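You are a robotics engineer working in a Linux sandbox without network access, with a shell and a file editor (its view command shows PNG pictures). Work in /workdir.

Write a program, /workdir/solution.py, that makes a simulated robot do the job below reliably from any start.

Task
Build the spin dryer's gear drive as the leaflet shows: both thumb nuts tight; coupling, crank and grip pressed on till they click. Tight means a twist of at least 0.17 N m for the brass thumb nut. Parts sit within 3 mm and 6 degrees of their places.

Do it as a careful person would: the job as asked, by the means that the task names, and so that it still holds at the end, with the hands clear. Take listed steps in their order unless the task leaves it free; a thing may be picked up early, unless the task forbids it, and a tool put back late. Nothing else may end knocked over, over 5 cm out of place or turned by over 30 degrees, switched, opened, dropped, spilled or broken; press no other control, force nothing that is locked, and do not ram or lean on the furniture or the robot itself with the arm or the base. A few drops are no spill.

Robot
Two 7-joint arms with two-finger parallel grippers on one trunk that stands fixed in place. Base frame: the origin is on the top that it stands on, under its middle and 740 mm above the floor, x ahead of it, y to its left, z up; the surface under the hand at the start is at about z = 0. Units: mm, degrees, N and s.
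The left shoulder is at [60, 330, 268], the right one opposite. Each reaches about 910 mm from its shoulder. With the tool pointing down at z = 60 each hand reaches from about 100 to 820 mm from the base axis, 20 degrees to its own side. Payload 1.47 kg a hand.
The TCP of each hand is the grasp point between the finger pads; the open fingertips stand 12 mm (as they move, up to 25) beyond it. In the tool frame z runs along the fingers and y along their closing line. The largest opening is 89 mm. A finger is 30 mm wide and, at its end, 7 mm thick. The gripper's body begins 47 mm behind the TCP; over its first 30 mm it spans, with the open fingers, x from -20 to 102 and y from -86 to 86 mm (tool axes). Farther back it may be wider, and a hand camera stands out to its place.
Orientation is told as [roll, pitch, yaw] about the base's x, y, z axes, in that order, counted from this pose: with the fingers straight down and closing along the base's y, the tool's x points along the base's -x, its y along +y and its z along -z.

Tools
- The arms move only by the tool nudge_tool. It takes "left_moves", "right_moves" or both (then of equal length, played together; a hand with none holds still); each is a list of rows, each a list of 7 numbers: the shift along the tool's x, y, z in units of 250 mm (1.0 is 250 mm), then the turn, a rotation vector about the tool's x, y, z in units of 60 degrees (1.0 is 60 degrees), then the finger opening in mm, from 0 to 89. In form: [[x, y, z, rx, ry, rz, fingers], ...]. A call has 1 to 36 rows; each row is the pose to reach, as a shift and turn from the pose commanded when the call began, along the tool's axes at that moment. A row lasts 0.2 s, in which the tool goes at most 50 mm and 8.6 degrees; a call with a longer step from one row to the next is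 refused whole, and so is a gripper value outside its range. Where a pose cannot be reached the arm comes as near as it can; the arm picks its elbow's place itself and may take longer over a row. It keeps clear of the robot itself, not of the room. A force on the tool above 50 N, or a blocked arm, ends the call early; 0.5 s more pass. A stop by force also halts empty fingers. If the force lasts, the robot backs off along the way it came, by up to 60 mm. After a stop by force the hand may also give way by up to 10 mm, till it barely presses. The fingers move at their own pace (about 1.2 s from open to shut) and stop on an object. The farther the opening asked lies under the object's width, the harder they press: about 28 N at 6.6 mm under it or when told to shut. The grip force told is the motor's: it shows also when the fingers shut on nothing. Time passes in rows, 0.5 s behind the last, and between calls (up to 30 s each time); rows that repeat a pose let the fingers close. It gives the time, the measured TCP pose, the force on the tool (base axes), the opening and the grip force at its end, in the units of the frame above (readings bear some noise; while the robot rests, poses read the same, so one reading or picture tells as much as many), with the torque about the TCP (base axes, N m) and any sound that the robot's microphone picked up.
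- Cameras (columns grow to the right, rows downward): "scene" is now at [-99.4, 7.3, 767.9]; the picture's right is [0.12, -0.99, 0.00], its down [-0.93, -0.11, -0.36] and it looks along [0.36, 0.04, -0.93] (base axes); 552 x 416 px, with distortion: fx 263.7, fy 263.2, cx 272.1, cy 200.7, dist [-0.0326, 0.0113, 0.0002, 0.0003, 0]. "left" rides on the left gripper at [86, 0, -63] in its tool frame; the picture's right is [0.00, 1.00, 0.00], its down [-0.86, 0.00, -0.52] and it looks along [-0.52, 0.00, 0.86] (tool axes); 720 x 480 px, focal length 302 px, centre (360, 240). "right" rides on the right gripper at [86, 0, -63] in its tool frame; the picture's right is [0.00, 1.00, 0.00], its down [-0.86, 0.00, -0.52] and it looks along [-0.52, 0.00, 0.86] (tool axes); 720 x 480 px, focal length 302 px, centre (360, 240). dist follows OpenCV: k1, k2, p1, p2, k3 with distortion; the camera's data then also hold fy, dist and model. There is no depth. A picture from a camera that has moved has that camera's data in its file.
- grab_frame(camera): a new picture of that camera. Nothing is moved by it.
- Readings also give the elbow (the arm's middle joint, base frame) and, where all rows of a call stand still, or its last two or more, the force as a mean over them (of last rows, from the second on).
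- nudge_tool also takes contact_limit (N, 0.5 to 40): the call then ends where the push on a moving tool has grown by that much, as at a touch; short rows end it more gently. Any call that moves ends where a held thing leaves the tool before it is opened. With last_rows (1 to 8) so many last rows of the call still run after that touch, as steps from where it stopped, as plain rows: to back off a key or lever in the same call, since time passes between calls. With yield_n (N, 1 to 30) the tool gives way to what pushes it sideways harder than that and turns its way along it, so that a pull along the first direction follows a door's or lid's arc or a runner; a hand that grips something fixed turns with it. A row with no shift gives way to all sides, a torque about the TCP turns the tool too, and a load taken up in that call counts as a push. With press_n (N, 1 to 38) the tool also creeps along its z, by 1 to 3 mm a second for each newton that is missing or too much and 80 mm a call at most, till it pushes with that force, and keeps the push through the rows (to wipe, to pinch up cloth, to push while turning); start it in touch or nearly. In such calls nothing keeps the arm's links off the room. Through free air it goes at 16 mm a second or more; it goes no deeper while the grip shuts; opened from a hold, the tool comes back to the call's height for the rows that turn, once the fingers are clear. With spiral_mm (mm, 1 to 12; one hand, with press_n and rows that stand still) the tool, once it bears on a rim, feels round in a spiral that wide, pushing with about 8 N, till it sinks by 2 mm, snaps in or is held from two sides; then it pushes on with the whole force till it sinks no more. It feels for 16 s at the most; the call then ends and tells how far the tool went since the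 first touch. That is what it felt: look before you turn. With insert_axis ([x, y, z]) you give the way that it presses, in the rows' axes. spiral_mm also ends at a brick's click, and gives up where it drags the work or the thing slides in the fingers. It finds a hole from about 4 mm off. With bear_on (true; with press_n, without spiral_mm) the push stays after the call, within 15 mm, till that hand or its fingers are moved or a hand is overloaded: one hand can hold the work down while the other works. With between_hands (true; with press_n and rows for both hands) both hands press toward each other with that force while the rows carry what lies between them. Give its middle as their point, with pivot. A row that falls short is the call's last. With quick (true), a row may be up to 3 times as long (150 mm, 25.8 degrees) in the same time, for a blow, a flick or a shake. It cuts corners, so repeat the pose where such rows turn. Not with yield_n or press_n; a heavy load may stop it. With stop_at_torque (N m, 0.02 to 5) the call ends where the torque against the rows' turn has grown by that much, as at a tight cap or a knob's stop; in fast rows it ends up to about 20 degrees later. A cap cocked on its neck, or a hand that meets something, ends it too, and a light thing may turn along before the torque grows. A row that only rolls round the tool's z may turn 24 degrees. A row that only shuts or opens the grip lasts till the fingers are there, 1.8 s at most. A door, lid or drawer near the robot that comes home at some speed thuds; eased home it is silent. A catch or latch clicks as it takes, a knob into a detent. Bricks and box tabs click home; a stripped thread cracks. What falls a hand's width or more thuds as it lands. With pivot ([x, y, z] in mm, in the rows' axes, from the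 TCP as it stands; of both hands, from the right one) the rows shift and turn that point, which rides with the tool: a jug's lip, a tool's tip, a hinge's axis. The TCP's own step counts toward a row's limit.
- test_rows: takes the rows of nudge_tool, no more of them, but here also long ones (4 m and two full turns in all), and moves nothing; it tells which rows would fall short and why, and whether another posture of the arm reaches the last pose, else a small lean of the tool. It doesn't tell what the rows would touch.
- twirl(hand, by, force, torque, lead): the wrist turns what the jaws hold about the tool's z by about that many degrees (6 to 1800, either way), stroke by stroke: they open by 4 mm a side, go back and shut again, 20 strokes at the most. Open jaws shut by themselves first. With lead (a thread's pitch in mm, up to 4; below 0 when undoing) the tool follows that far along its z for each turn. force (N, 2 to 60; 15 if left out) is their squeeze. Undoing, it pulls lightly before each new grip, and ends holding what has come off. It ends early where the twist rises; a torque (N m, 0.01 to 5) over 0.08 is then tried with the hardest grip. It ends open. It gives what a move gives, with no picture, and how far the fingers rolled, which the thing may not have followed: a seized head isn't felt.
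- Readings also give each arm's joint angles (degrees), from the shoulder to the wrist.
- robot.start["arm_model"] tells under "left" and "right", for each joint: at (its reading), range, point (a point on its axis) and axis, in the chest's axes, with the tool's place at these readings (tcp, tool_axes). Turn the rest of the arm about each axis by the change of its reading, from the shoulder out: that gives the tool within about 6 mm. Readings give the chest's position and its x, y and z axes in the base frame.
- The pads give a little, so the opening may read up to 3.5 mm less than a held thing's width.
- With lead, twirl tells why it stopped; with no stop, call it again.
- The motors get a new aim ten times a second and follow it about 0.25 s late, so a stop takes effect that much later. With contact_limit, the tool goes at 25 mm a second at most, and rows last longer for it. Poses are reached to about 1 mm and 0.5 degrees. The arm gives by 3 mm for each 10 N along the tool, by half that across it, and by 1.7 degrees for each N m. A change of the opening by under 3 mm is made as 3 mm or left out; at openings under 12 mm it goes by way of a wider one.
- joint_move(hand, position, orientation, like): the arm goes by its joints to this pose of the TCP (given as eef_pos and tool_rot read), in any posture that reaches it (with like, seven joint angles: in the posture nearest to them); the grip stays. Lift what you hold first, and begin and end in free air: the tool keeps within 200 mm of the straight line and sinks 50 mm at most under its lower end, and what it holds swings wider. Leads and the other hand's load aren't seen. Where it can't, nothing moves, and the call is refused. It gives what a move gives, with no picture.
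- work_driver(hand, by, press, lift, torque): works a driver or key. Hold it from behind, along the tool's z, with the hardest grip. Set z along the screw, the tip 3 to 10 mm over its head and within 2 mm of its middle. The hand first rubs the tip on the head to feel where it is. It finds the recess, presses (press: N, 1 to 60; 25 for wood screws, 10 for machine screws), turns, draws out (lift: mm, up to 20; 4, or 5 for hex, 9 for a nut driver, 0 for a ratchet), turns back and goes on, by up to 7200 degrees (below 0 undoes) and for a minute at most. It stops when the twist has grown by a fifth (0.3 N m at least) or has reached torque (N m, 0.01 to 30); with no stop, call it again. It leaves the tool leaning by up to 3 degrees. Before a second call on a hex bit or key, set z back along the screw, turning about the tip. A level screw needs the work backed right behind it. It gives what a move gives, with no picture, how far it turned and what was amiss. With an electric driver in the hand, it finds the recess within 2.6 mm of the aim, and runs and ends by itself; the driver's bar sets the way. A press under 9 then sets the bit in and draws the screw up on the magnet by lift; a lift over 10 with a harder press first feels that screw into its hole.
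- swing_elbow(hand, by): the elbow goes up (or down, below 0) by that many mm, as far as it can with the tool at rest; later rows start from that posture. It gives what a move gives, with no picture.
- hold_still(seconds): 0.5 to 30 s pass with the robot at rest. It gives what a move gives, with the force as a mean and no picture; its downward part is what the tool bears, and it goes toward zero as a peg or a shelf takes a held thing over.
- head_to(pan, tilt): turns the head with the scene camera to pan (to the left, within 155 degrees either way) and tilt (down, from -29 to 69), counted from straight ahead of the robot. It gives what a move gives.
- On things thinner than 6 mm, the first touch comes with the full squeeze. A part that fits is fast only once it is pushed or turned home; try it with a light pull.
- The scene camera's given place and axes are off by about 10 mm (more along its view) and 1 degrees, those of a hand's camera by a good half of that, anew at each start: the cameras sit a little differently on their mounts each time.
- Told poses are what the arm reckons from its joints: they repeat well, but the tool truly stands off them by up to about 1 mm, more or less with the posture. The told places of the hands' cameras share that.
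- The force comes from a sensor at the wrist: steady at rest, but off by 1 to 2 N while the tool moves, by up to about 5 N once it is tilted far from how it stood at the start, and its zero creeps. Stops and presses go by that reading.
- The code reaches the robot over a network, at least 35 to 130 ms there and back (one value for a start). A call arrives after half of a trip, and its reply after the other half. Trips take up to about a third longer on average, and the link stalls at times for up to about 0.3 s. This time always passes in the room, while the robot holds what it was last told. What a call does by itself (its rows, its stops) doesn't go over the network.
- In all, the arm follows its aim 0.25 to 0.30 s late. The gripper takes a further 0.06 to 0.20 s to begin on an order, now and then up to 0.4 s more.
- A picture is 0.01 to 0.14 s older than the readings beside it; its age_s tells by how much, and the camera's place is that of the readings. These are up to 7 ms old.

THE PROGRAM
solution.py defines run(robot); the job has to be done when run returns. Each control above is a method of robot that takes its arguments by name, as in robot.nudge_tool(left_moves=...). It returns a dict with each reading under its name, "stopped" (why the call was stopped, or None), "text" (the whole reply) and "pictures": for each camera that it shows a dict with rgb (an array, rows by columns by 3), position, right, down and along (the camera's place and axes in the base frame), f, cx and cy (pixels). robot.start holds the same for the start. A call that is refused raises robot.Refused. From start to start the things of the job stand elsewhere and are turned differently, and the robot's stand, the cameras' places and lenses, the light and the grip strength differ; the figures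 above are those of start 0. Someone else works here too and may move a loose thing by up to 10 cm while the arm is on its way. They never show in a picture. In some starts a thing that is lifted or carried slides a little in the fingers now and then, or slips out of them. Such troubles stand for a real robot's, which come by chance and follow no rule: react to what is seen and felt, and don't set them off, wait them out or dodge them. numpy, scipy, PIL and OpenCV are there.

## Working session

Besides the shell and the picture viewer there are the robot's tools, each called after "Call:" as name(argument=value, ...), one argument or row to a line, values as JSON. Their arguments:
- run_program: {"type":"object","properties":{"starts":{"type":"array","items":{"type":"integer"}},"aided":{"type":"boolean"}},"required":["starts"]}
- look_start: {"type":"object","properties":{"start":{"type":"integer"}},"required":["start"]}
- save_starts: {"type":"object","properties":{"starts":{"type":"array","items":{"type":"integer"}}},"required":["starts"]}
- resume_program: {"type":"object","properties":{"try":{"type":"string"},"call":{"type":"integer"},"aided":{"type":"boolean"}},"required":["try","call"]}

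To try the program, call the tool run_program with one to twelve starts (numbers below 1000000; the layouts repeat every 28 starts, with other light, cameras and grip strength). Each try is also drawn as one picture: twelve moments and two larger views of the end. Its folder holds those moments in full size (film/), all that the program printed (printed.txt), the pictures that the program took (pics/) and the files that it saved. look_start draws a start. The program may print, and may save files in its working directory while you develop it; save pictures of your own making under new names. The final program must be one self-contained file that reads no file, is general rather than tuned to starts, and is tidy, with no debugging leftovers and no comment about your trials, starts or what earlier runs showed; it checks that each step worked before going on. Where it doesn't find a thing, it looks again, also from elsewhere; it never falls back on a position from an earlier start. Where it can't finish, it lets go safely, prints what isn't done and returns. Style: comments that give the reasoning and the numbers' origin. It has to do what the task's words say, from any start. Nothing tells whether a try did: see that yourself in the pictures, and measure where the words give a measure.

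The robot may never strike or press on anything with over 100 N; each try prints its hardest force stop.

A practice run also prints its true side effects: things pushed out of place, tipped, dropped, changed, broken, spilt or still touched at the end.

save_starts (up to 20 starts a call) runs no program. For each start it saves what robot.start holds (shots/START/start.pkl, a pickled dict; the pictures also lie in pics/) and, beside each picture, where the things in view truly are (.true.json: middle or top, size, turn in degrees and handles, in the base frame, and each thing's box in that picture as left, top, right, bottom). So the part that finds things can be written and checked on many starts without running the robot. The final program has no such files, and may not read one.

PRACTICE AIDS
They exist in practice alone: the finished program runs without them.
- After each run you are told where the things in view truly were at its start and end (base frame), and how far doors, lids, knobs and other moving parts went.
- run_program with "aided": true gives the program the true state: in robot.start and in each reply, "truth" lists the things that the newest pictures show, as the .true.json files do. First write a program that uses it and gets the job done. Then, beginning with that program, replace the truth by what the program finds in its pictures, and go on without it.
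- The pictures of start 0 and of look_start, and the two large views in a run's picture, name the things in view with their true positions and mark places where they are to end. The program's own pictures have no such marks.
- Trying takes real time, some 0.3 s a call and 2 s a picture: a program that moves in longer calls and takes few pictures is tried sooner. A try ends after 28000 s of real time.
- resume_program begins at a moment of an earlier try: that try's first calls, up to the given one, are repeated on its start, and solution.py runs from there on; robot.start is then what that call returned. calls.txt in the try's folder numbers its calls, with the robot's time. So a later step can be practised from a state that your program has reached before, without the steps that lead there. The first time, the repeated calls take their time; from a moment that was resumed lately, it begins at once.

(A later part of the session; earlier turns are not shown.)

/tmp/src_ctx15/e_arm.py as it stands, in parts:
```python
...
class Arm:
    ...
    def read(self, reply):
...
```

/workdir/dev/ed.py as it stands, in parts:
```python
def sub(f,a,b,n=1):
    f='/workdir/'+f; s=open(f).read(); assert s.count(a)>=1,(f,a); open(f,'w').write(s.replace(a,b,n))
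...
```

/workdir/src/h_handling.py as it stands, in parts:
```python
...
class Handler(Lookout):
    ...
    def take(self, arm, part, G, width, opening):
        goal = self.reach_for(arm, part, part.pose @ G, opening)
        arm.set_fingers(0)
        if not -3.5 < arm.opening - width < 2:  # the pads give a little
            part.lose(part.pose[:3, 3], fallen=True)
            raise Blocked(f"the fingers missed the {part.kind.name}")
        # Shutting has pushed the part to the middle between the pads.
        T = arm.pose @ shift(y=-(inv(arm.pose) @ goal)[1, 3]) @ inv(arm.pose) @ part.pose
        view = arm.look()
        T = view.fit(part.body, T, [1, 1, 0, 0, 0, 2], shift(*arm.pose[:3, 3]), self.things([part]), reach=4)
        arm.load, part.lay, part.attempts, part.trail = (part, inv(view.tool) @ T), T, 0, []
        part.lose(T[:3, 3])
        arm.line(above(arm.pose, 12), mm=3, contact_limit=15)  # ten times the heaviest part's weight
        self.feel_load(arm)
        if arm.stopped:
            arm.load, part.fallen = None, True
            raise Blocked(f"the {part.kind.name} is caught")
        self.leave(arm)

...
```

```bash
cd /workdir && python - <<'EOF'
exec(open('dev/ed.py').read())
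sub('src/h_handling.py','''        if not -3.5 < arm.opening - width < 2:  # the pads give a little
''','''        if not -3.5 < arm.opening - width < 2.7:  # the pads give; beside the crank's web they may meet its boss
''')
EOF
dev/build.sh && wc solution.py && python -m pyflakes solution.py 2>&1 | head; awk 'length>130' solution.py | wc -l; grep -n -i "truth\|open(\|pickle\|debug\|TODO\|start [0-9]\|trial\|print(" solution.py; cat src/e_arm.py
```

```text
  2293  15932 123726 solution.py
python3.13: No module named pyflakes
2
2243:            print(trouble)
2293:    print("Not done: " + ", ".join(undone) if undone else "The gear drive is built.")

# ---------------------------------------------------------------------------------------------
# The arms: kinematics, and balls that stand for their bulk
# ---------------------------------------------------------------------------------------------

SHOULDER = {"left": np.array([60.0, 330, 268]), "right": np.array([60.0, -330, 268])}
SENSE = {"left": -1, "right": 1}  # the left arm counts joints 1, 3, 5 and 7 the other way round
# From each joint to the next with all readings at 0, and the joints' ranges (from arm_model).
LINKS = np.array([(0, 0, 0), (0, 0, 0), (52.5, 0, 293), (-77.5, 0, 342.5), (0, 0, 0), (-76, 0, 97),
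                  (0, 0, 149.8)])
LOWEST = np.array([-175, -116, -175, -3, -175, -95, -175.0]) + 4
HIGHEST = np.array([175, 118, 175, 181, 175, 178, 175.0]) - 4
# (joint, x, y, z, radius) in the frame behind that joint, from the right arm's outline in the
# scene camera; the left arm is its mirror image. The last three balls are the wrist.
ARM_BALLS = np.array([(1, 0, -15, 0, 55), (1, 0, 78, 0, 55), (1, 0, 88, 65, 48), (1, 0, 75, 130, 52),
                      (1, 0, 0, 140, 58), (2, 15, 0, 215, 52), (3, 0, 0, 0, 58), (3, 0, -65, 0, 55),
                      (3, -38, -78, 65, 48), (3, -77.5, -62, 130, 52), (3, -77.5, 0, 140, 55),
                      (4, 0, -10, -130, 48), (4, 0, -62, -115, 45), (4, 0, -72, -55, 42),
                      (4, 0, -62, 0, 48), (5, 0, 0, 0, 52), (5, -76, 0, 0, 52), (5, -76, 0, 60, 45)])
UPPER_ARM, WRIST = slice(0, 5), slice(len(ARM_BALLS) - 3, None)  # the latter with the hand
COLUMNS = {side: Body(cores=[np.vstack([drum(46, 0, 85, x + dx, y, 16) for dx in (-40, 17)] + [ring(48, 115, x, y, 16)]),
                             drum(51, 100, 200, x, y, 12), lathe([(51, 150), (65, 220), (65, 310), (40, 325)], x, y, 12)])
           for side, (x, y, _) in SHOULDER.items()}
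# Their flanges, and the plugs at their backs.
FEET = [Body(cores=[drum(65, 0, 10, x, y, 16), box((x - 110, x), (y - 28, y + 28), (15, 60))]) for x, y, _ in SHOULDER.values()]
# The scene camera's post: foot, ball head, clamp plate and the rod that leans back.
POST = Body(cores=[drum(50, 0, 38, n=12), drum(34, 38, 92, n=12), box((-112, 78), (-30, 30), (90, 112)),
                   np.vstack([ring(18, 106, -10, n=8), ring(18, 800, -150, n=8)])])
STAND = [(body, np.eye(4)) for body in (POST, *COLUMNS.values(), *FEET)]


def frames(side, Q):
    """For postures Q: each joint's place, the axes behind it, and the tool's pose."""
    Q = np.radians(np.atleast_2d(Q))
    place, axes = np.tile(SHOULDER[side], (len(Q), 1)), np.tile(np.eye(3), (len(Q), 1, 1))
    places, all_axes = [], []
    for j in range(7):
        about = np.array([0, 1, 0] if j % 2 else [0, 0, SENSE[side]])
        axes = axes @ Rotation.from_rotvec(Q[:, j, None] * about).as_matrix()
        places.append(place)
        all_axes.append(axes)
        place = place + axes @ LINKS[j]
    tool = np.tile(np.eye(4), (len(Q), 1, 1))
    tool[:, :3, :3], tool[:, :3, 3] = axes * [-1, -1, 1], place
    return np.stack(places, 1), np.stack(all_axes, 1), tool


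def swing_to(side, points):
    """The first joint's reading with the arm towards these points."""
    return SENSE[side] * heading((points - SHOULDER[side]).T)


def postures(side, goals, like=None):
    """Postures for these tool poses, with the elbow up or like a given one, and which of them get there."""
    goals = np.reshape(goals, (-1, 4, 4))
    Q = np.tile([0.0, 10, 0, 115, 0, 55, 0], (len(goals), 1))
    Q[:, 0] = swing_to(side, goals[:, :3, 3] - 200 * goals[:, :3, 2])
    Q[:, 6] = wrap(Q[:, 0] - SENSE[side] * heading(goals[:, :2, 0].T))
    if like is not None:
        Q[:] = like
    willing = np.array([1, 1, 0.02, 1, 1, 1, 1])  # joint 3 would swing the elbow sideways
    for _ in range(40):
        places, axes, tool = frames(side, Q)
        miss = np.c_[(goals[:, :3, 3] - tool[:, :3, 3]) / 300,
                     Rotation.from_matrix(goals[:, :3, :3] @ tool[:, :3, :3].swapaxes(1, 2)).as_rotvec()]
        A = np.where(np.arange(7)[:, None] % 2, axes[..., 1], SENSE[side] * axes[..., 2])
        J = np.concatenate([np.cross(A, tool[:, None, :3, 3] - places) / 300, A], 2)
        WJ = J * willing[:, None]
        step = np.degrees(WJ @ np.linalg.solve(J.swapaxes(1, 2) @ WJ + 1e-4 * np.eye(6), miss[..., None]))[..., 0]
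        if np.abs(step).max() < 1e-3:
            break
        Q = np.clip(Q + step / np.maximum(1, np.abs(step).max(1, keepdims=True) / 15), LOWEST, HIGHEST)
    return Q, np.abs(miss).max(1) < 1e-3


def hand_balls(opening):
    """(x, y, z, radius) in the tool frame: fingertips, ribs, knuckles, body and camera."""
    half, tip = opening / 2, fingertip(opening)
    balls = [(x, s * (half + y), tip - back, r) for s in (1, -1) for xs, y, back, r in (
        ((-12, -4, 4, 12), 3.5, 4, 4), ((-12, 0, 12), 3.5, 13, 4), ((-8, 8), 6, 20, 8),
        ((-8, 8), 6, 34, 9), ((0,), 16, 56, 20)) for x in xs]
    balls += [(0, s * y, -72, 25) for s in (1, -1) for y in (15, max(half + 17, 40))]
    return np.array(balls + [(45, 0, -72, 22), (82, 0, -70, 23), (0, 0, -110, 48), (0, 0, -150, 45)], float)


def arm_balls(side, Q, hand):
    """The middles (posture, ball, xyz) and the radii of the balls of an arm and its hand."""
    places, axes, tool = frames(side, Q)
    j = ARM_BALLS[:, 0].astype(int)
    arm = places[:, j] + np.einsum("nbij,bj->nbi", axes[:, j], ARM_BALLS[:, 1:4] * [1, SENSE[side], 1])
    hand_at = tool[:, None, :3, 3] + np.einsum("nij,bj->nbi", tool[:, :3, :3], hand[:, :3])
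    return np.concatenate([arm, hand_at], 1), np.r_[ARM_BALLS[:, 4], hand[:, 3]]


class Trouble(Exception):
    """A step did not work."""


class Blocked(Trouble):
    """A hand did not get to where it was sent, or found no hold there."""


class Arm:
    """One arm's controls, in poses of the base frame."""

    def __init__(self, robot, side):
        self.robot, self.side = robot, side
        self.clicked = False  # whether a click was heard since this was last reset
        self.read(robot.start)
        self.asked = 89.0  # the opening last asked for
        self.load = None  # (part, its pose in the tool frame)
        self.came_from = self.joints  # the posture in which its last leg through the room began
        self.clear_z = None  # while the hand is down at its work: the height that it came from
        self.told_camera = inv(self.pose) @ told_pose(robot.start["pictures"][side])
        self.camera = self.told_camera  # the camera's true pose in the tool frame, once calibrated
        self.trust = 0.0  # how well the fingers' outline bore that pose out

    def read(self, reply):
        self.pose = shift(*reply[self.side + "_eef_pos"])
        self.pose[:3, :3] = Rotation.from_euler("xyz", reply[self.side + "_tool_rot"], degrees=True).as_matrix()
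        self.pose = self.pose @ TOOL_DOWN
        self.joints = np.array(reply[self.side + "_joint angles"], float)
        self.opening = reply[self.side + "_grip_width"]
        self.force = np.array(reply[self.side + "_force"], float)
        self.torque = np.array(reply[self.side + "_wrist_torque"], float)
        self.stopped = reply["stopped"]
        heard = [line for line in reply["text"].splitlines() if line.startswith("heard")]
        self.clicked |= any(word in line for line in heard for word in ("snap", "click"))

    def play(self, poses, openings=None, **options):
        """One row for each pose; the fingers stay as asked, or take these openings."""
        openings = openings or [self.asked] * len(poses)
        steps = [inv(self.pose) @ T for T in poses]
        rows = [np.r_[D[:3, 3] / 250, turn_of(D) / 60, opening].round(6).tolist()
                for D, opening in zip(steps, openings)]
        self.asked = openings[-1]
        self.read(self.robot.nudge_tool(**{self.side + "_moves": rows}, **options))

    def line(self, goal, mm=25.0, degrees=8.0, **options):
        """Go straight to goal, with at most these steps a row, and come to rest."""
        D = inv(self.pose) @ goal
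        n = int(np.clip(np.ceil(max(norm(D[:3, 3]) / mm, norm(turn_of(D)) / degrees)), 1, 33))
        shares = [(k + 1) / n for k in range(n)] + [1, 1]
        self.play([self.pose @ shift(*s * D[:3, 3]) @ turn(*s * turn_of(D)) for s in shares], **options)

    def go(self, goal, **options):
        """The same, where nothing ought to be in the way."""
        self.line(goal, **options)
        if self.stopped or self.off(goal):
            raise Blocked(f"the {self.side} hand did not get there: {self.stopped or 'out of reach'}")

    def set_fingers(self, opening):
        self.play([self.pose], [opening])

    def joint_move(self, q):
        goal = frames(self.side, q)[2][0]
        angles = Rotation.from_matrix((goal @ TOOL_DOWN)[:3, :3]).as_euler("xyz", degrees=True)
        self.read(self.robot.joint_move(hand=self.side, position=goal[:3, 3].tolist(),
                                        orientation=angles.tolist(), like=q.tolist()))

    def push(self, most, farthest):
        """From a touch, press down with up to that force till it clicks or has gone that far; then ease off.

        The arm gives by 0.3 mm/N along the tool and 0.15 across. It also bends sideways under a push,
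        which would cock the part or turn the crank, so each step gives way to the side force and
        takes back half of the drift.
        A held part is rocked about its foot as well: that takes the friction out of the fit, which
        is about half of the force needed.
        """
        start, free, aim = self.pose, self.force, np.zeros(3)
        for _ in range(18):
            load = self.force - free
            if self.clicked or start[2, 3] - self.pose[2, 3] > farthest or (load[2] > most - 2 and not self.load):
                break
            step = np.r_[np.clip(0.2 * load[:2] + (start - self.pose)[:2, 3] / 2, -1.5, 1.5), -min(0.3 * (most - load[2]), 2.5)]
            goal, rocking = shift(*step) @ self.pose, []
            if self.load and load[2] > most - 6:
                foot = shift(*self.load[1][:3, 3])
                rocking = [goal @ foot @ turn(x=4 * np.sin(k * np.pi / 4)) @ inv(foot) for k in range(1, 16)]
            self.play(rocking + [goal] * 2)
            if self.stopped:
                return
            aim += step
        self.play([shift(*(self.pose - start)[:3, 3] - aim) @ self.pose] * 2)

    def tighten(self, by, torque):
        """Turn a nut on by that many degrees at the most; the twist that it took, if it stopped."""
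        self.read(self.robot.twirl(hand=self.side, by=float(by), torque=torque, lead=1.0))
        self.asked = self.opening
        slipped_at = re.search(r"at about ([\d.]+) N m", self.stopped or "")
        return float(slipped_at[1]) if slipped_at else torque * ("torque asked" in (self.stopped or ""))

    def trace(self, q):
        """Lead the tool along the way that the joints would take to q."""
        n = int(np.abs(q - self.joints).sum() / 3) + 2
        poses = list(frames(self.side, np.linspace(self.joints, q, n))[2][1:])
        for k in range(0, len(poses), 18):
            self.play(poses[k:k + 18])
            if self.stopped or self.off(poses[k:k + 18][-1]):
                return

    def off(self, goal):
        """Whether the tool has stayed clearly short of goal."""
        miss = inv(self.pose) @ goal
        return norm(miss[:3, 3]) > 4 or norm(turn_of(miss)) > 3

    def look(self, picture=None):
        picture = picture or self.robot.grab_frame(camera=self.side)["pictures"][self.side]
        if self.trust < 0.92 and not self.load:
            self.calibrate(View(picture, self.told_camera))
        tool = told_pose(picture) @ inv(self.told_camera)
        view = View(picture, tool @ self.camera, [(fingers(self.opening), tool)])
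        view.tool = tool
        return view

    def calibrate(self, view):
        """Find where the camera truly sits from the outline of the fingers in its picture."""
        body = fingers(self.opening)
        # Its told place is off by about 5 mm and half a degree, which is more than one fit finds.
        guesses = [self.told_camera @ inv(self.camera)] + [shift(*at) for at in box(*[(-6, 6)] * 3)]
        for guess in guesses:
            T = view.fit(body, guess, [5, 5, 5, 0.5, 0.5, 0.5], self.told_camera, reach=30)
            if view.match(body, T) > self.trust:
                self.camera, self.trust = inv(T) @ self.told_camera, view.match(body, T)
            if self.trust > 0.88:
                break
```

Call:
run_program(
  starts=[200,201,202,203,204,205,206,207,208,209,210,211],
  aided=false,
)

```text
start 200: the program ran to its end; ended at 906 s after 482 calls; force stops 0; side effects: none; picture: runs/049_start200/film.png
truly, at the start (base frame, mm): red pinion middle [446.0, 369.0, 28.0], turned 42.0 degrees; black spacer middle [290.0, 500.0, 7.0], turned 34.0 degrees; yellow crank gear middle [400.0, 487.0, 31.0], turned -23.0 degrees; silver bridge plate middle [463.0, -4.0, 18.0], turned -60.0 degrees; brass thumb nut middle [238.0, 120.0, 7.0], turned 34.0 degrees; brass thumb nut middle [214.0, -64.0, 7.0], turned 106.0 degrees; green coupling middle [389.0, 166.0, 8.0], turned 68.0 degrees; grey crank middle [206.0, 218.0, 11.0], turned 7.0 degrees; black crank grip middle [87.0, -112.0, 11.0], turned -95.0 degrees; bridge rest middle [464.0, -6.0, 7.0], turned -60.0 degrees; gear drive leaflet middle [640.0, 313.0, 133.0], turned -87.0 degrees; yellow spares bin middle [425.0, 812.0, 35.0], turned -93.0 degrees;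 yellow spares bin middle [547.0, -315.0, 35.0], turned -95.0 degrees; yellow spares bin middle [326.0, -314.0, 35.0], turned -101.0 degrees
truly, at the end (base frame, mm): white double gear middle [320.0, 253.0, 28.0], turned 72.0 degrees; yellow crank gear middle [324.0, 290.0, 54.0], turned 27.0 degrees; silver bridge plate middle [321.0, 259.0, 48.0], turned -95.0 degrees; brass thumb nut middle [330.0, 347.0, 58.0], turned -136.0 degrees; brass thumb nut middle [313.0, 172.0, 58.0], turned 108.0 degrees; green coupling middle [317.0, 220.0, 68.0], turned -88.0 degrees; grey crank middle [328.0, 320.0, 93.0], turned -97.0 degrees; black crank grip middle [332.0, 352.0, 104.0], turned 174.0 degrees; gear drive leaflet middle [640.0, 313.0, 133.0], turned -87.0 degrees; bridge rest middle [464.0, -6.0, 7.0], turned -60.0 degrees; yellow spares bin middle [547.0, -315.0, 35.0], turned -95.0 degrees
the white double gear is not where it was
the black crank grip lies otherwise than it seemed
The gear drive is built.

start 201: the program ran to its end; ended at 1007 s after 534 calls; force stops 0; side effects: none; picture: runs/049_start201/film.png
truly, at the start (base frame, mm): red pinion middle [438.0, -415.0, 28.0], turned -49.0 degrees; white double gear middle [300.0, -89.0, 16.0], turned -114.0 degrees; black spacer middle [146.0, -248.0, 7.0], turned 68.0 degrees; yellow crank gear middle [150.0, -18.0, 31.0], turned 109.0 degrees; silver bridge plate middle [354.0, -552.0, 18.0], turned -95.0 degrees; brass thumb nut middle [440.0, -124.0, 7.0], turned -138.0 degrees; grey crank middle [277.0, -191.0, 11.0], turned 1.0 degrees; black crank grip middle [389.0, -366.0, 11.0], turned 173.0 degrees; gear drive leaflet middle [617.0, -417.0, 133.0],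 turned -96.0 degrees; bridge rest middle [354.0, -554.0, 7.0], turned -95.0 degrees; yellow spares bin middle [368.0, 259.0, 35.0], turned -87.0 degrees; yellow spares bin middle [588.0, 251.0, 35.0], turned -92.0 degrees
truly, at the end (base frame, mm): white double gear middle [321.0, -307.0, 28.0], turned 107.0 degrees; yellow crank gear middle [321.0, -270.0, 54.0], turned 26.0 degrees; silver bridge plate middle [321.0, -300.0, 48.0], turned -90.0 degrees; brass thumb nut middle [321.0, -213.0, 58.0], turned -154.0 degrees; brass thumb nut middle [321.0, -389.0, 58.0], turned -68.0 degrees; green coupling middle [321.0, -341.0, 67.0], turned -37.0 degrees; grey crank middle [320.0, -238.0, 92.0], turned -90.0 degrees; black crank grip middle [320.0, -206.0, 103.0], turned -169.0 degrees; gear drive leaflet middle [617.0, -417.0, 133.0], turned -96.0 degrees; bridge rest middle [354.0, -554.0, 7.0], turned -95.0 degrees; yellow spares bin middle [588.0, 251.0, 35.0], turned -92.0 degrees
the left arm finds no free way
the black crank grip lies otherwise than it seemed
The gear drive is built.

start 202: the program ran to its end; ended at 1372 s after 722 calls; force stops 0; side effects: none; picture: runs/049_start202/film.png
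truly, at the start (base frame, mm): red pinion middle [395.0, -112.0, 28.0], turned 104.0 degrees; white double gear middle [28.0, -88.0, 16.0], turned 80.0 degrees; black spacer middle [77.0, 112.0, 7.0], turned 45.0 degrees; yellow crank gear middle [274.0, 232.0, 31.0], turned 157.0 degrees; silver bridge plate middle [352.0, -272.0, 18.0], turned -98.0 degrees; brass thumb nut middle [236.0, -315.0, 7.0], turned 0.0 degrees; brass thumb nut middle [489.0, -273.0, 7.0], turned 137.0 degrees; green coupling middle [206.0, -76.0, 8.0], turned -167.0 degrees; grey crank middle [386.0, -3.0, 11.0], turned -166.0 degrees; black crank grip middle [142.0, -230.0, 11.0], turned -10.0 degrees; gear drive leaflet middle [561.0, 28.0, 133.0], turned -71.0 degrees; bridge rest middle [352.0, -274.0, 7.0], turned -98.0 degrees; yellow spares bin middle [483.0, -601.0, 35.0], turned -82.0 degrees; yellow spares bin middle [692.0, -530.0, 35.0], turned -76.0 degrees
truly, at the end (base frame, mm): white double gear middle [294.0, -67.0, 28.0], turned 148.0 degrees; yellow crank gear middle [284.0, -30.0, 54.0], turned 40.0 degrees; silver bridge plate middle [292.0, -60.0, 48.0], turned -76.0 degrees; brass thumb nut middle [312.0, -146.0, 58.0], turned -175.0 degrees; brass thumb nut middle [271.0, 25.0, 58.0], turned 80.0 degrees; green coupling middle [301.0, -99.0, 67.0], turned -96.0 degrees; grey crank middle [277.0, 1.0, 92.0], turned -77.0 degrees; black crank grip middle [270.0, 32.0, 103.0], turned -172.0 degrees; gear drive leaflet middle [561.0, 28.0, 133.0], turned -71.0 degrees; bridge rest middle [352.0, -274.0, 7.0], turned -98.0 degrees; yellow spares bin middle [426.0, 537.0, 35.0], turned -79.0 degrees
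the brass thumb nut slipped out of the fingers
the brass thumb nut lies otherwise than it seemed
the fingers missed the brass thumb nut
the grey crank slipped out of the fingers
the grey crank is not where it was
the black crank grip slipped out of the fingers
the black crank grip lies otherwise than it seemed
the right arm did not get there: stopped (right hand): the held thing left the tool; the commanded pose is now the measured one
the black crank grip slipped out of the fingers
The gear drive is built.

start 203: the program ran to its end; ended at 1089 s after 576 calls; force stops 0; side effects: none; picture: runs/049_start203/film.png
truly, at the start (base frame, mm): red pinion middle [453.0, -376.0, 28.0], turned 99.0 degrees; white double gear middle [187.0, -297.0, 16.0], turned 117.0 degrees; black spacer middle [256.0, -160.0, 7.0], turned 86.0 degrees; yellow crank gear middle [332.0, -124.0, 31.0], turned 112.0 degrees; silver bridge plate middle [352.0, -523.0, 18.0], turned -81.0 degrees; brass thumb nut middle [440.0, -297.0, 7.0], turned 103.0 degrees; brass thumb nut middle [227.0, -487.0, 7.0], turned -173.0 degrees; green coupling middle [387.0, -653.0, 8.0], turned -91.0 degrees; grey crank middle [217.0, -414.0, 11.0], turned 173.0 degrees; black crank grip middle [128.0, -476.0, 11.0], turned 51.0 degrees; yellow spares bin middle [543.0, 266.0, 35.0], turned -88.0 degrees; yellow spares bin middle [323.0, 260.0, 35.0], turned -83.0 degrees; bridge rest middle [353.0, -525.0, 7.0], turned -81.0 degrees; gear drive leaflet middle [605.0, -403.0, 133.0], turned -90.0 degrees
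truly, at the end (base frame, mm): red pinion middle [316.0, -342.0, 40.0], turned 5.0 degrees; white double gear middle [314.0, -309.0, 28.0], turned -44.0 degrees; yellow crank gear middle [311.0, -272.0, 54.0], turned -88.0 degrees; silver bridge plate middle [314.0, -302.0, 48.0], turned -86.0 degrees; brass thumb nut middle [320.0, -390.0, 58.0], turned -145.0 degrees; brass thumb nut middle [307.0, -214.0, 58.0], turned 38.0 degrees; green coupling middle [316.0, -342.0, 67.0], turned 107.0 degrees; grey crank middle [309.0, -241.0, 93.0], turned -87.0 degrees; black crank grip middle [308.0, -209.0, 104.0], turned -69.0 degrees; yellow spares bin middle [543.0, 266.0, 35.0], turned -88.0 degrees; gear drive leaflet middle [605.0, -403.0, 133.0], turned -90.0 degrees; bridge rest middle [353.0, -525.0, 7.0], turned -81.0 degrees; yellow spares bin middle [323.0, 260.0, 35.0], turned -83.0 degrees
the right arm did not get there: stopped (right hand): the held thing left the tool; the commanded pose is now the measured one
the white double gear slipped out of the fingers
the left hand did not get there: stopped in row 3 (left hand): the force on the tool changed by as much as was asked; the commanded pose now lies on the row's line, as far along as the tool got
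The gear drive is built.

start 204: the program ran to its end; ended at 1070 s after 529 calls; force stops 0; side effects: none; picture: runs/049_start204/film.png
truly, at the start (base frame, mm): red pinion middle [315.0, -53.0, 28.0], turned 169.0 degrees; white double gear middle [163.0, -172.0, 16.0], turned -6.0 degrees; black spacer middle [259.0, -133.0, 7.0], turned -90.0 degrees; yellow crank gear middle [209.0, -9.0, 31.0], turned 87.0 degrees; silver bridge plate middle [425.0, -512.0, 18.0], turned -79.0 degrees; brass thumb nut middle [438.0, -217.0, 7.0], turned 67.0 degrees; brass thumb nut middle [219.0, -275.0, 7.0], turned -42.0 degrees; green coupling middle [504.0, -490.0, 8.0], turned -13.0 degrees; grey crank middle [209.0, -444.0, 11.0], turned 45.0 degrees; black crank grip middle [259.0, -337.0, 11.0], turned 123.0 degrees; bridge rest middle [425.0, -514.0, 7.0], turned -79.0 degrees; gear drive leaflet middle [645.0, -299.0, 133.0], turned -84.0 degrees
truly, at the end (base frame, mm): white double gear middle [333.0, -278.0, 28.0], turned -130.0 degrees; yellow crank gear middle [326.0, -241.0, 54.0], turned -80.0 degrees; silver bridge plate middle [332.0, -271.0, 48.0], turned -79.0 degrees; brass thumb nut middle [349.0, -358.0, 58.0], turned -132.0 degrees; brass thumb nut middle [315.0, -185.0, 58.0], turned 138.0 degrees; green coupling middle [339.0, -310.0, 67.0], turned -83.0 degrees; grey crank middle [320.0, -210.0, 92.0], turned -79.0 degrees; black crank grip middle [314.0, -178.0, 103.0], turned 160.0 degrees; yellow spares bin middle [490.0, 321.0, 35.0], turned -81.0 degrees; yellow spares bin middle [273.0, 288.0, 35.0], turned -76.0 degrees; gear drive leaflet middle [645.0, -299.0, 133.0], turned -84.0 degrees;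 bridge rest middle [425.0, -514.0, 7.0], turned -79.0 degrees
The gear drive is built.

start 205: the program ran to its end; ended at 1072 s after 564 calls; force stops 0; side effects: none; picture: runs/049_start205/film.png
truly, at the start (base frame, mm): red pinion middle [262.0, -372.0, 28.0], turned -16.0 degrees; white double gear middle [154.0, -92.0, 16.0], turned -147.0 degrees; black spacer middle [399.0, -270.0, 7.0], turned 6.0 degrees; yellow crank gear middle [321.0, -51.0, 31.0], turned -40.0 degrees; silver bridge plate middle [345.0, -508.0, 18.0], turned -83.0 degrees; brass thumb nut middle [218.0, -322.0, 7.0], turned 52.0 degrees; brass thumb nut middle [251.0, -552.0, 7.0], turned 134.0 degrees; green coupling middle [370.0, -656.0, 8.0], turned 66.0 degrees; grey crank middle [188.0, -406.0, 11.0], turned -138.0 degrees; black crank grip middle [398.0, -346.0, 11.0], turned 108.0 degrees; gear drive leaflet middle [599.0, -296.0, 133.0], turned -74.0 degrees; bridge rest middle [345.0, -511.0, 7.0], turned -83.0 degrees; yellow spares bin middle [421.0, -832.0, 35.0], turned -89.0 degrees
truly, at the end (base frame, mm): white double gear middle [303.0, -278.0, 28.0], turned 180.0 degrees; yellow crank gear middle [300.0, -241.0, 54.0], turned -83.0 degrees; silver bridge plate middle [303.0, -271.0, 48.0], turned -84.0 degrees; brass thumb nut middle [294.0, -184.0, 58.0], turned -153.0 degrees; brass thumb nut middle [312.0, -359.0, 58.0], turned -50.0 degrees; green coupling middle [307.0, -311.0, 67.0], turned -94.0 degrees; grey crank middle [299.0, -209.0, 92.0], turned -87.0 degrees; black crank grip middle [297.0, -177.0, 103.0], turned -131.0 degrees; gear drive leaflet middle [599.0, -296.0, 133.0], turned -74.0 degrees; bridge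 rest middle [345.0, -511.0, 7.0], turned -83.0 degrees
the black crank grip lies otherwise than it seemed
The gear drive is built.

start 206: the program ran to its end; ended at 1101 s after 562 calls; force stops 0; side effects: none; picture: runs/049_start206/film.png
truly, at the start (base frame, mm): red pinion middle [210.0, 269.0, 28.0], turned -87.0 degrees; white double gear middle [345.0, 128.0, 16.0], turned -82.0 degrees; black spacer middle [218.0, -164.0, 7.0], turned -145.0 degrees; yellow crank gear middle [202.0, 201.0, 31.0], turned 18.0 degrees; silver bridge plate middle [252.0, -290.0, 18.0], turned -96.0 degrees; brass thumb nut middle [391.0, -108.0, 7.0], turned 70.0 degrees; brass thumb nut middle [138.0, 116.0, 7.0], turned 87.0 degrees; green coupling middle [164.0, -370.0, 8.0], turned 168.0 degrees; grey crank middle [59.0, -114.0, 11.0], turned -26.0 degrees; black crank grip middle [152.0, 60.0, 11.0], turned -115.0 degrees; gear drive leaflet middle [545.0, -105.0, 133.0], turned -104.0 degrees; bridge rest middle [252.0, -292.0, 7.0], turned -96.0 degrees
truly, at the end (base frame, mm): white double gear middle [229.0, -20.0, 28.0], turned -16.0 degrees; yellow crank gear middle [234.0, 18.0, 54.0], turned -97.0 degrees; silver bridge plate middle [230.0, -13.0, 48.0], turned -98.0 degrees; brass thumb nut middle [242.0, 74.0, 58.0], turned 91.0 degrees; brass thumb nut middle [218.0, -100.0, 58.0], turned -129.0 degrees; green coupling middle [224.0, -53.0, 68.0], turned 127.0 degrees; grey crank middle [238.0, 49.0, 92.0], turned -97.0 degrees; black crank grip middle [242.0, 81.0, 103.0], turned -29.0 degrees; gear drive leaflet middle [545.0, -105.0, 133.0], turned -104.0 degrees; bridge rest middle [252.0, -293.0, 7.0], turned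 -95.0 degrees
the white double gear is not where it was
the left arm finds no free way
The gear drive is built.

start 207: the program ran to its end; ended at 943 s after 501 calls; force stops 0; side effects: none; picture: runs/049_start207/film.png
truly, at the start (base frame, mm): red pinion middle [382.0, -377.0, 28.0], turned -57.0 degrees; white double gear middle [175.0, -173.0, 16.0], turned -175.0 degrees; black spacer middle [273.0, -127.0, 7.0], turned -138.0 degrees; yellow crank gear middle [334.0, -28.0, 31.0], turned 134.0 degrees; silver bridge plate middle [316.0, -519.0, 18.0], turned -87.0 degrees; brass thumb nut middle [384.0, -218.0, 7.0], turned -153.0 degrees; brass thumb nut middle [190.0, -393.0, 7.0], turned 21.0 degrees; green coupling middle [205.0, -546.0, 8.0], turned 32.0 degrees; grey crank middle [30.0, -546.0, 11.0], turned 47.0 degrees; black crank grip middle [417.0, -299.0, 11.0], turned -118.0 degrees; gear drive leaflet middle [590.0, -194.0, 133.0], turned -95.0 degrees; bridge rest middle [316.0, -522.0, 7.0], turned -87.0 degrees
truly, at the end (base frame, mm): red pinion middle [297.0, -310.0, 40.0], turned 124.0 degrees; white double gear middle [294.0, -277.0, 28.0], turned -5.0 degrees; black spacer middle [291.0, -240.0, 17.0], turned -103.0 degrees; yellow crank gear middle [291.0, -240.0, 54.0], turned 39.0 degrees; silver bridge plate middle [294.0, -270.0, 48.0], turned -85.0 degrees; brass thumb nut middle [300.0, -358.0, 58.0], turned 139.0 degrees; brass thumb nut middle [286.0, -182.0, 58.0], turned -15.0 degrees; green coupling middle [297.0, -310.0, 67.0], turned 154.0 degrees; grey crank middle [288.0, -209.0, 93.0], turned -84.0 degrees; black crank grip middle [284.0, -177.0, 104.0], turned -5.0 degrees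; gear drive leaflet middle [590.0, -194.0, 133.0], turned -95.0 degrees; bridge rest middle [316.0, -522.0, 7.0], turned -87.0 degrees; yellow spares bin middle [517.0, 300.0, 35.0], turned -87.0 degrees
the grey crank slipped out of the fingers
The gear drive is built.

start 208: the program ran to its end; ended at 1191 s after 591 calls; force stops 0; side effects: none; picture: runs/049_start208/film.png
truly, at the start (base frame, mm): red pinion middle [225.0, -163.0, 28.0], turned -145.0 degrees; white double gear middle [337.0, -106.0, 16.0], turned 156.0 degrees; black spacer middle [408.0, -216.0, 7.0], turned -13.0 degrees; yellow crank gear middle [212.0, -26.0, 31.0], turned -113.0 degrees; silver bridge plate middle [356.0, -493.0, 18.0], turned -88.0 degrees; brass thumb nut middle [184.0, -342.0, 7.0], turned -140.0 degrees; brass thumb nut middle [421.0, -267.0, 7.0], turned 1.0 degrees; green coupling middle [388.0, -351.0, 8.0], turned 143.0 degrees; black crank grip middle [152.0, -190.0, 11.0], turned 122.0 degrees; bridge rest middle [356.0, -496.0, 7.0], turned -88.0 degrees; gear drive leaflet middle [585.0, -284.0, 133.0], turned -99.0 degrees; yellow spares bin middle [431.0, 277.0, 35.0], turned -95.0 degrees; yellow spares bin middle [647.0, 236.0, 35.0], turned -100.0 degrees
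truly, at the end (base frame, mm): red pinion middle [294.0, -309.0, 40.0], turned 157.0 degrees; white double gear middle [300.0, -276.0, 28.0], turned -95.0 degrees; yellow crank gear middle [305.0, -239.0, 54.0], turned 80.0 degrees; silver bridge plate middle [301.0, -269.0, 48.0], turned -99.0 degrees; brass thumb nut middle [313.0, -183.0, 58.0], turned 63.0 degrees; brass thumb nut middle [288.0, -357.0, 58.0], turned 10.0 degrees; green coupling middle [294.0, -309.0, 67.0], turned 83.0 degrees; grey crank middle [309.0, -207.0, 92.0], turned -98.0 degrees; black crank grip middle [314.0, -175.0, 103.0], turned -74.0 degrees; bridge rest middle [357.0, -496.0, 7.0], turned -87.0 degrees; gear drive leaflet middle [585.0, -284.0, 133.0], turned -99.0 degrees; yellow spares bin middle [277.0, -842.0, 35.0], turned -103.0 degrees
the yellow crank gear is not where it was
the brass thumb nut slipped out of the fingers
there is no room to look from several sides
the brass thumb nut slipped out of the fingers
the brass thumb nut slipped out of the fingers
the right arm did not get there: stopped (right hand): the held thing left the tool; the commanded pose is now the measured one
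the grey crank slipped out of the fingers
The gear drive is built.

start 209: the program ran to its end; ended at 1245 s after 666 calls; force stops 0; side effects: none; picture: runs/049_start209/film.png
truly, at the start (base frame, mm): red pinion middle [250.0, -37.0, 28.0], turned -111.0 degrees; white double gear middle [161.0, -28.0, 16.0], turned 156.0 degrees; black spacer middle [202.0, -117.0, 7.0], turned -12.0 degrees; yellow crank gear middle [187.0, -208.0, 31.0], turned -95.0 degrees; silver bridge plate middle [339.0, -507.0, 18.0], turned -112.0 degrees; brass thumb nut middle [32.0, -461.0, 7.0], turned 59.0 degrees; brass thumb nut middle [212.0, -461.0, 7.0], turned -89.0 degrees; green coupling middle [207.0, -298.0, 8.0], turned -171.0 degrees; grey crank middle [472.0, -517.0, 11.0], turned -177.0 degrees; black crank grip middle [142.0, -394.0, 11.0], turned -167.0 degrees; gear drive leaflet middle [586.0, -150.0, 133.0], turned -83.0 degrees; yellow spares bin middle [356.0, -797.0, 35.0], turned -96.0 degrees
truly, at the end (base frame, mm): red pinion middle [301.0, -267.0, 40.0], turned 146.0 degrees; white double gear middle [302.0, -233.0, 28.0], turned -103.0 degrees; yellow crank gear middle [302.0, -196.0, 54.0], turned -95.0 degrees; silver bridge plate middle [302.0, -227.0, 48.0], turned -90.0 degrees; brass thumb nut middle [301.0, -315.0, 58.0], turned -170.0 degrees; brass thumb nut middle [303.0, -139.0, 58.0], turned -82.0 degrees; green coupling middle [301.0, -267.0, 68.0], turned 124.0 degrees; grey crank middle [302.0, -165.0, 93.0], turned -90.0 degrees; black crank grip middle [302.0, -133.0, 104.0], turned 165.0 degrees; gear drive leaflet middle [586.0, -150.0, 133.0], turned -83.0 degrees; yellow spares bin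 middle [577.0, 320.0, 35.0], turned -93.0 degrees; bridge rest middle [338.0, -509.0, 7.0], turned -112.0 degrees; yellow spares bin middle [357.0, 333.0, 35.0], turned -88.0 degrees
the right arm did not get there: stopped (right hand): the held thing left the tool; the commanded pose is now the measured one
the grey crank slipped out of the fingers
The gear drive is built.

start 210: the program ran to its end; ended at 1066 s after 574 calls; force stops 0; side effects: none; picture: runs/049_start210/film.png
truly, at the start (base frame, mm): red pinion middle [367.0, -220.0, 28.0], turned -158.0 degrees; white double gear middle [232.0, -25.0, 16.0], turned 18.0 degrees; black spacer middle [332.0, -389.0, 7.0], turned 160.0 degrees; yellow crank gear middle [367.0, -65.0, 31.0], turned -78.0 degrees; silver bridge plate middle [397.0, -538.0, 18.0], turned -100.0 degrees; brass thumb nut middle [155.0, -505.0, 7.0], turned 53.0 degrees; brass thumb nut middle [419.0, -275.0, 7.0], turned 7.0 degrees; green coupling middle [173.0, -254.0, 8.0], turned -79.0 degrees; grey crank middle [243.0, -496.0, 11.0], turned 31.0 degrees; black crank grip middle [184.0, -598.0, 11.0], turned -99.0 degrees; gear drive leaflet middle [589.0, -147.0, 133.0], turned -89.0 degrees; yellow spares bin middle [345.0, -829.0, 35.0], turned -95.0 degrees
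truly, at the end (base frame, mm): red pinion middle [282.0, -300.0, 40.0], turned 89.0 degrees; white double gear middle [281.0, -266.0, 28.0], turned 173.0 degrees; yellow crank gear middle [281.0, -229.0, 54.0], turned -27.0 degrees; silver bridge plate middle [282.0, -260.0, 48.0], turned -90.0 degrees; brass thumb nut middle [281.0, -172.0, 58.0], turned -144.0 degrees; brass thumb nut middle [282.0, -348.0, 58.0], turned 70.0 degrees; green coupling middle [282.0, -300.0, 68.0], turned 73.0 degrees; grey crank middle [282.0, -197.0, 92.0], turned -92.0 degrees; black crank grip middle [283.0, -165.0, 103.0], turned 7.0 degrees; gear drive leaflet middle [589.0, -147.0, 133.0], turned -89.0 degrees; bridge rest middle [397.0, -540.0, 7.0], turned -100.0 degrees
the silver bridge plate lies otherwise than it seemed
The gear drive is built.

start 211: the program ran to its end; ended at 1231 s after 640 calls; force stops 0; side effects: none; picture: runs/049_start211/film.png
truly, at the start (base frame, mm): red pinion middle [60.0, -65.0, 28.0], turned 105.0 degrees; white double gear middle [155.0, -41.0, 16.0], turned -80.0 degrees; black spacer middle [185.0, 128.0, 7.0], turned 46.0 degrees; yellow crank gear middle [237.0, 48.0, 31.0], turned -58.0 degrees; silver bridge plate middle [308.0, -445.0, 18.0], turned -94.0 degrees; brass thumb nut middle [333.0, -267.0, 7.0], turned 125.0 degrees; brass thumb nut middle [222.0, -345.0, 7.0], turned -7.0 degrees; green coupling middle [151.0, -133.0, 8.0], turned 123.0 degrees; grey crank middle [37.0, -147.0, 11.0], turned -117.0 degrees; black crank grip middle [335.0, -165.0, 11.0], turned -149.0 degrees; gear drive leaflet middle [513.0, -247.0, 133.0], turned -99.0 degrees; bridge rest middle [308.0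, -448.0, 7.0], turned -94.0 degrees
truly, at the end (base frame, mm): red pinion middle [240.0, -203.0, 40.0], turned -150.0 degrees; white double gear middle [242.0, -170.0, 28.0], turned 19.0 degrees; yellow crank gear middle [245.0, -133.0, 54.0], turned -34.0 degrees; silver bridge plate middle [243.0, -163.0, 48.0], turned -94.0 degrees; brass thumb nut middle [236.0, -251.0, 58.0], turned -110.0 degrees; brass thumb nut middle [249.0, -75.0, 58.0], turned 164.0 degrees; green coupling middle [240.0, -203.0, 68.0], turned 162.0 degrees; grey crank middle [247.0, -101.0, 93.0], turned -94.0 degrees; black crank grip middle [249.0, -69.0, 104.0], turned -124.0 degrees; gear drive leaflet middle [513.0, -247.0, 133.0], turned -99.0 degrees; yellow spares bin middle [553.0, 365.0, 35.0], turned -96.0 degrees; bridge rest middle [309.0, -448.0, 7.0], turned -94.0 degrees
the left arm did not get there: stopped (left hand): the held thing left the tool; the commanded pose is now the measured one
the red pinion slipped out of the fingers
the silver bridge plate slipped out of the fingers
The gear drive is built.
```

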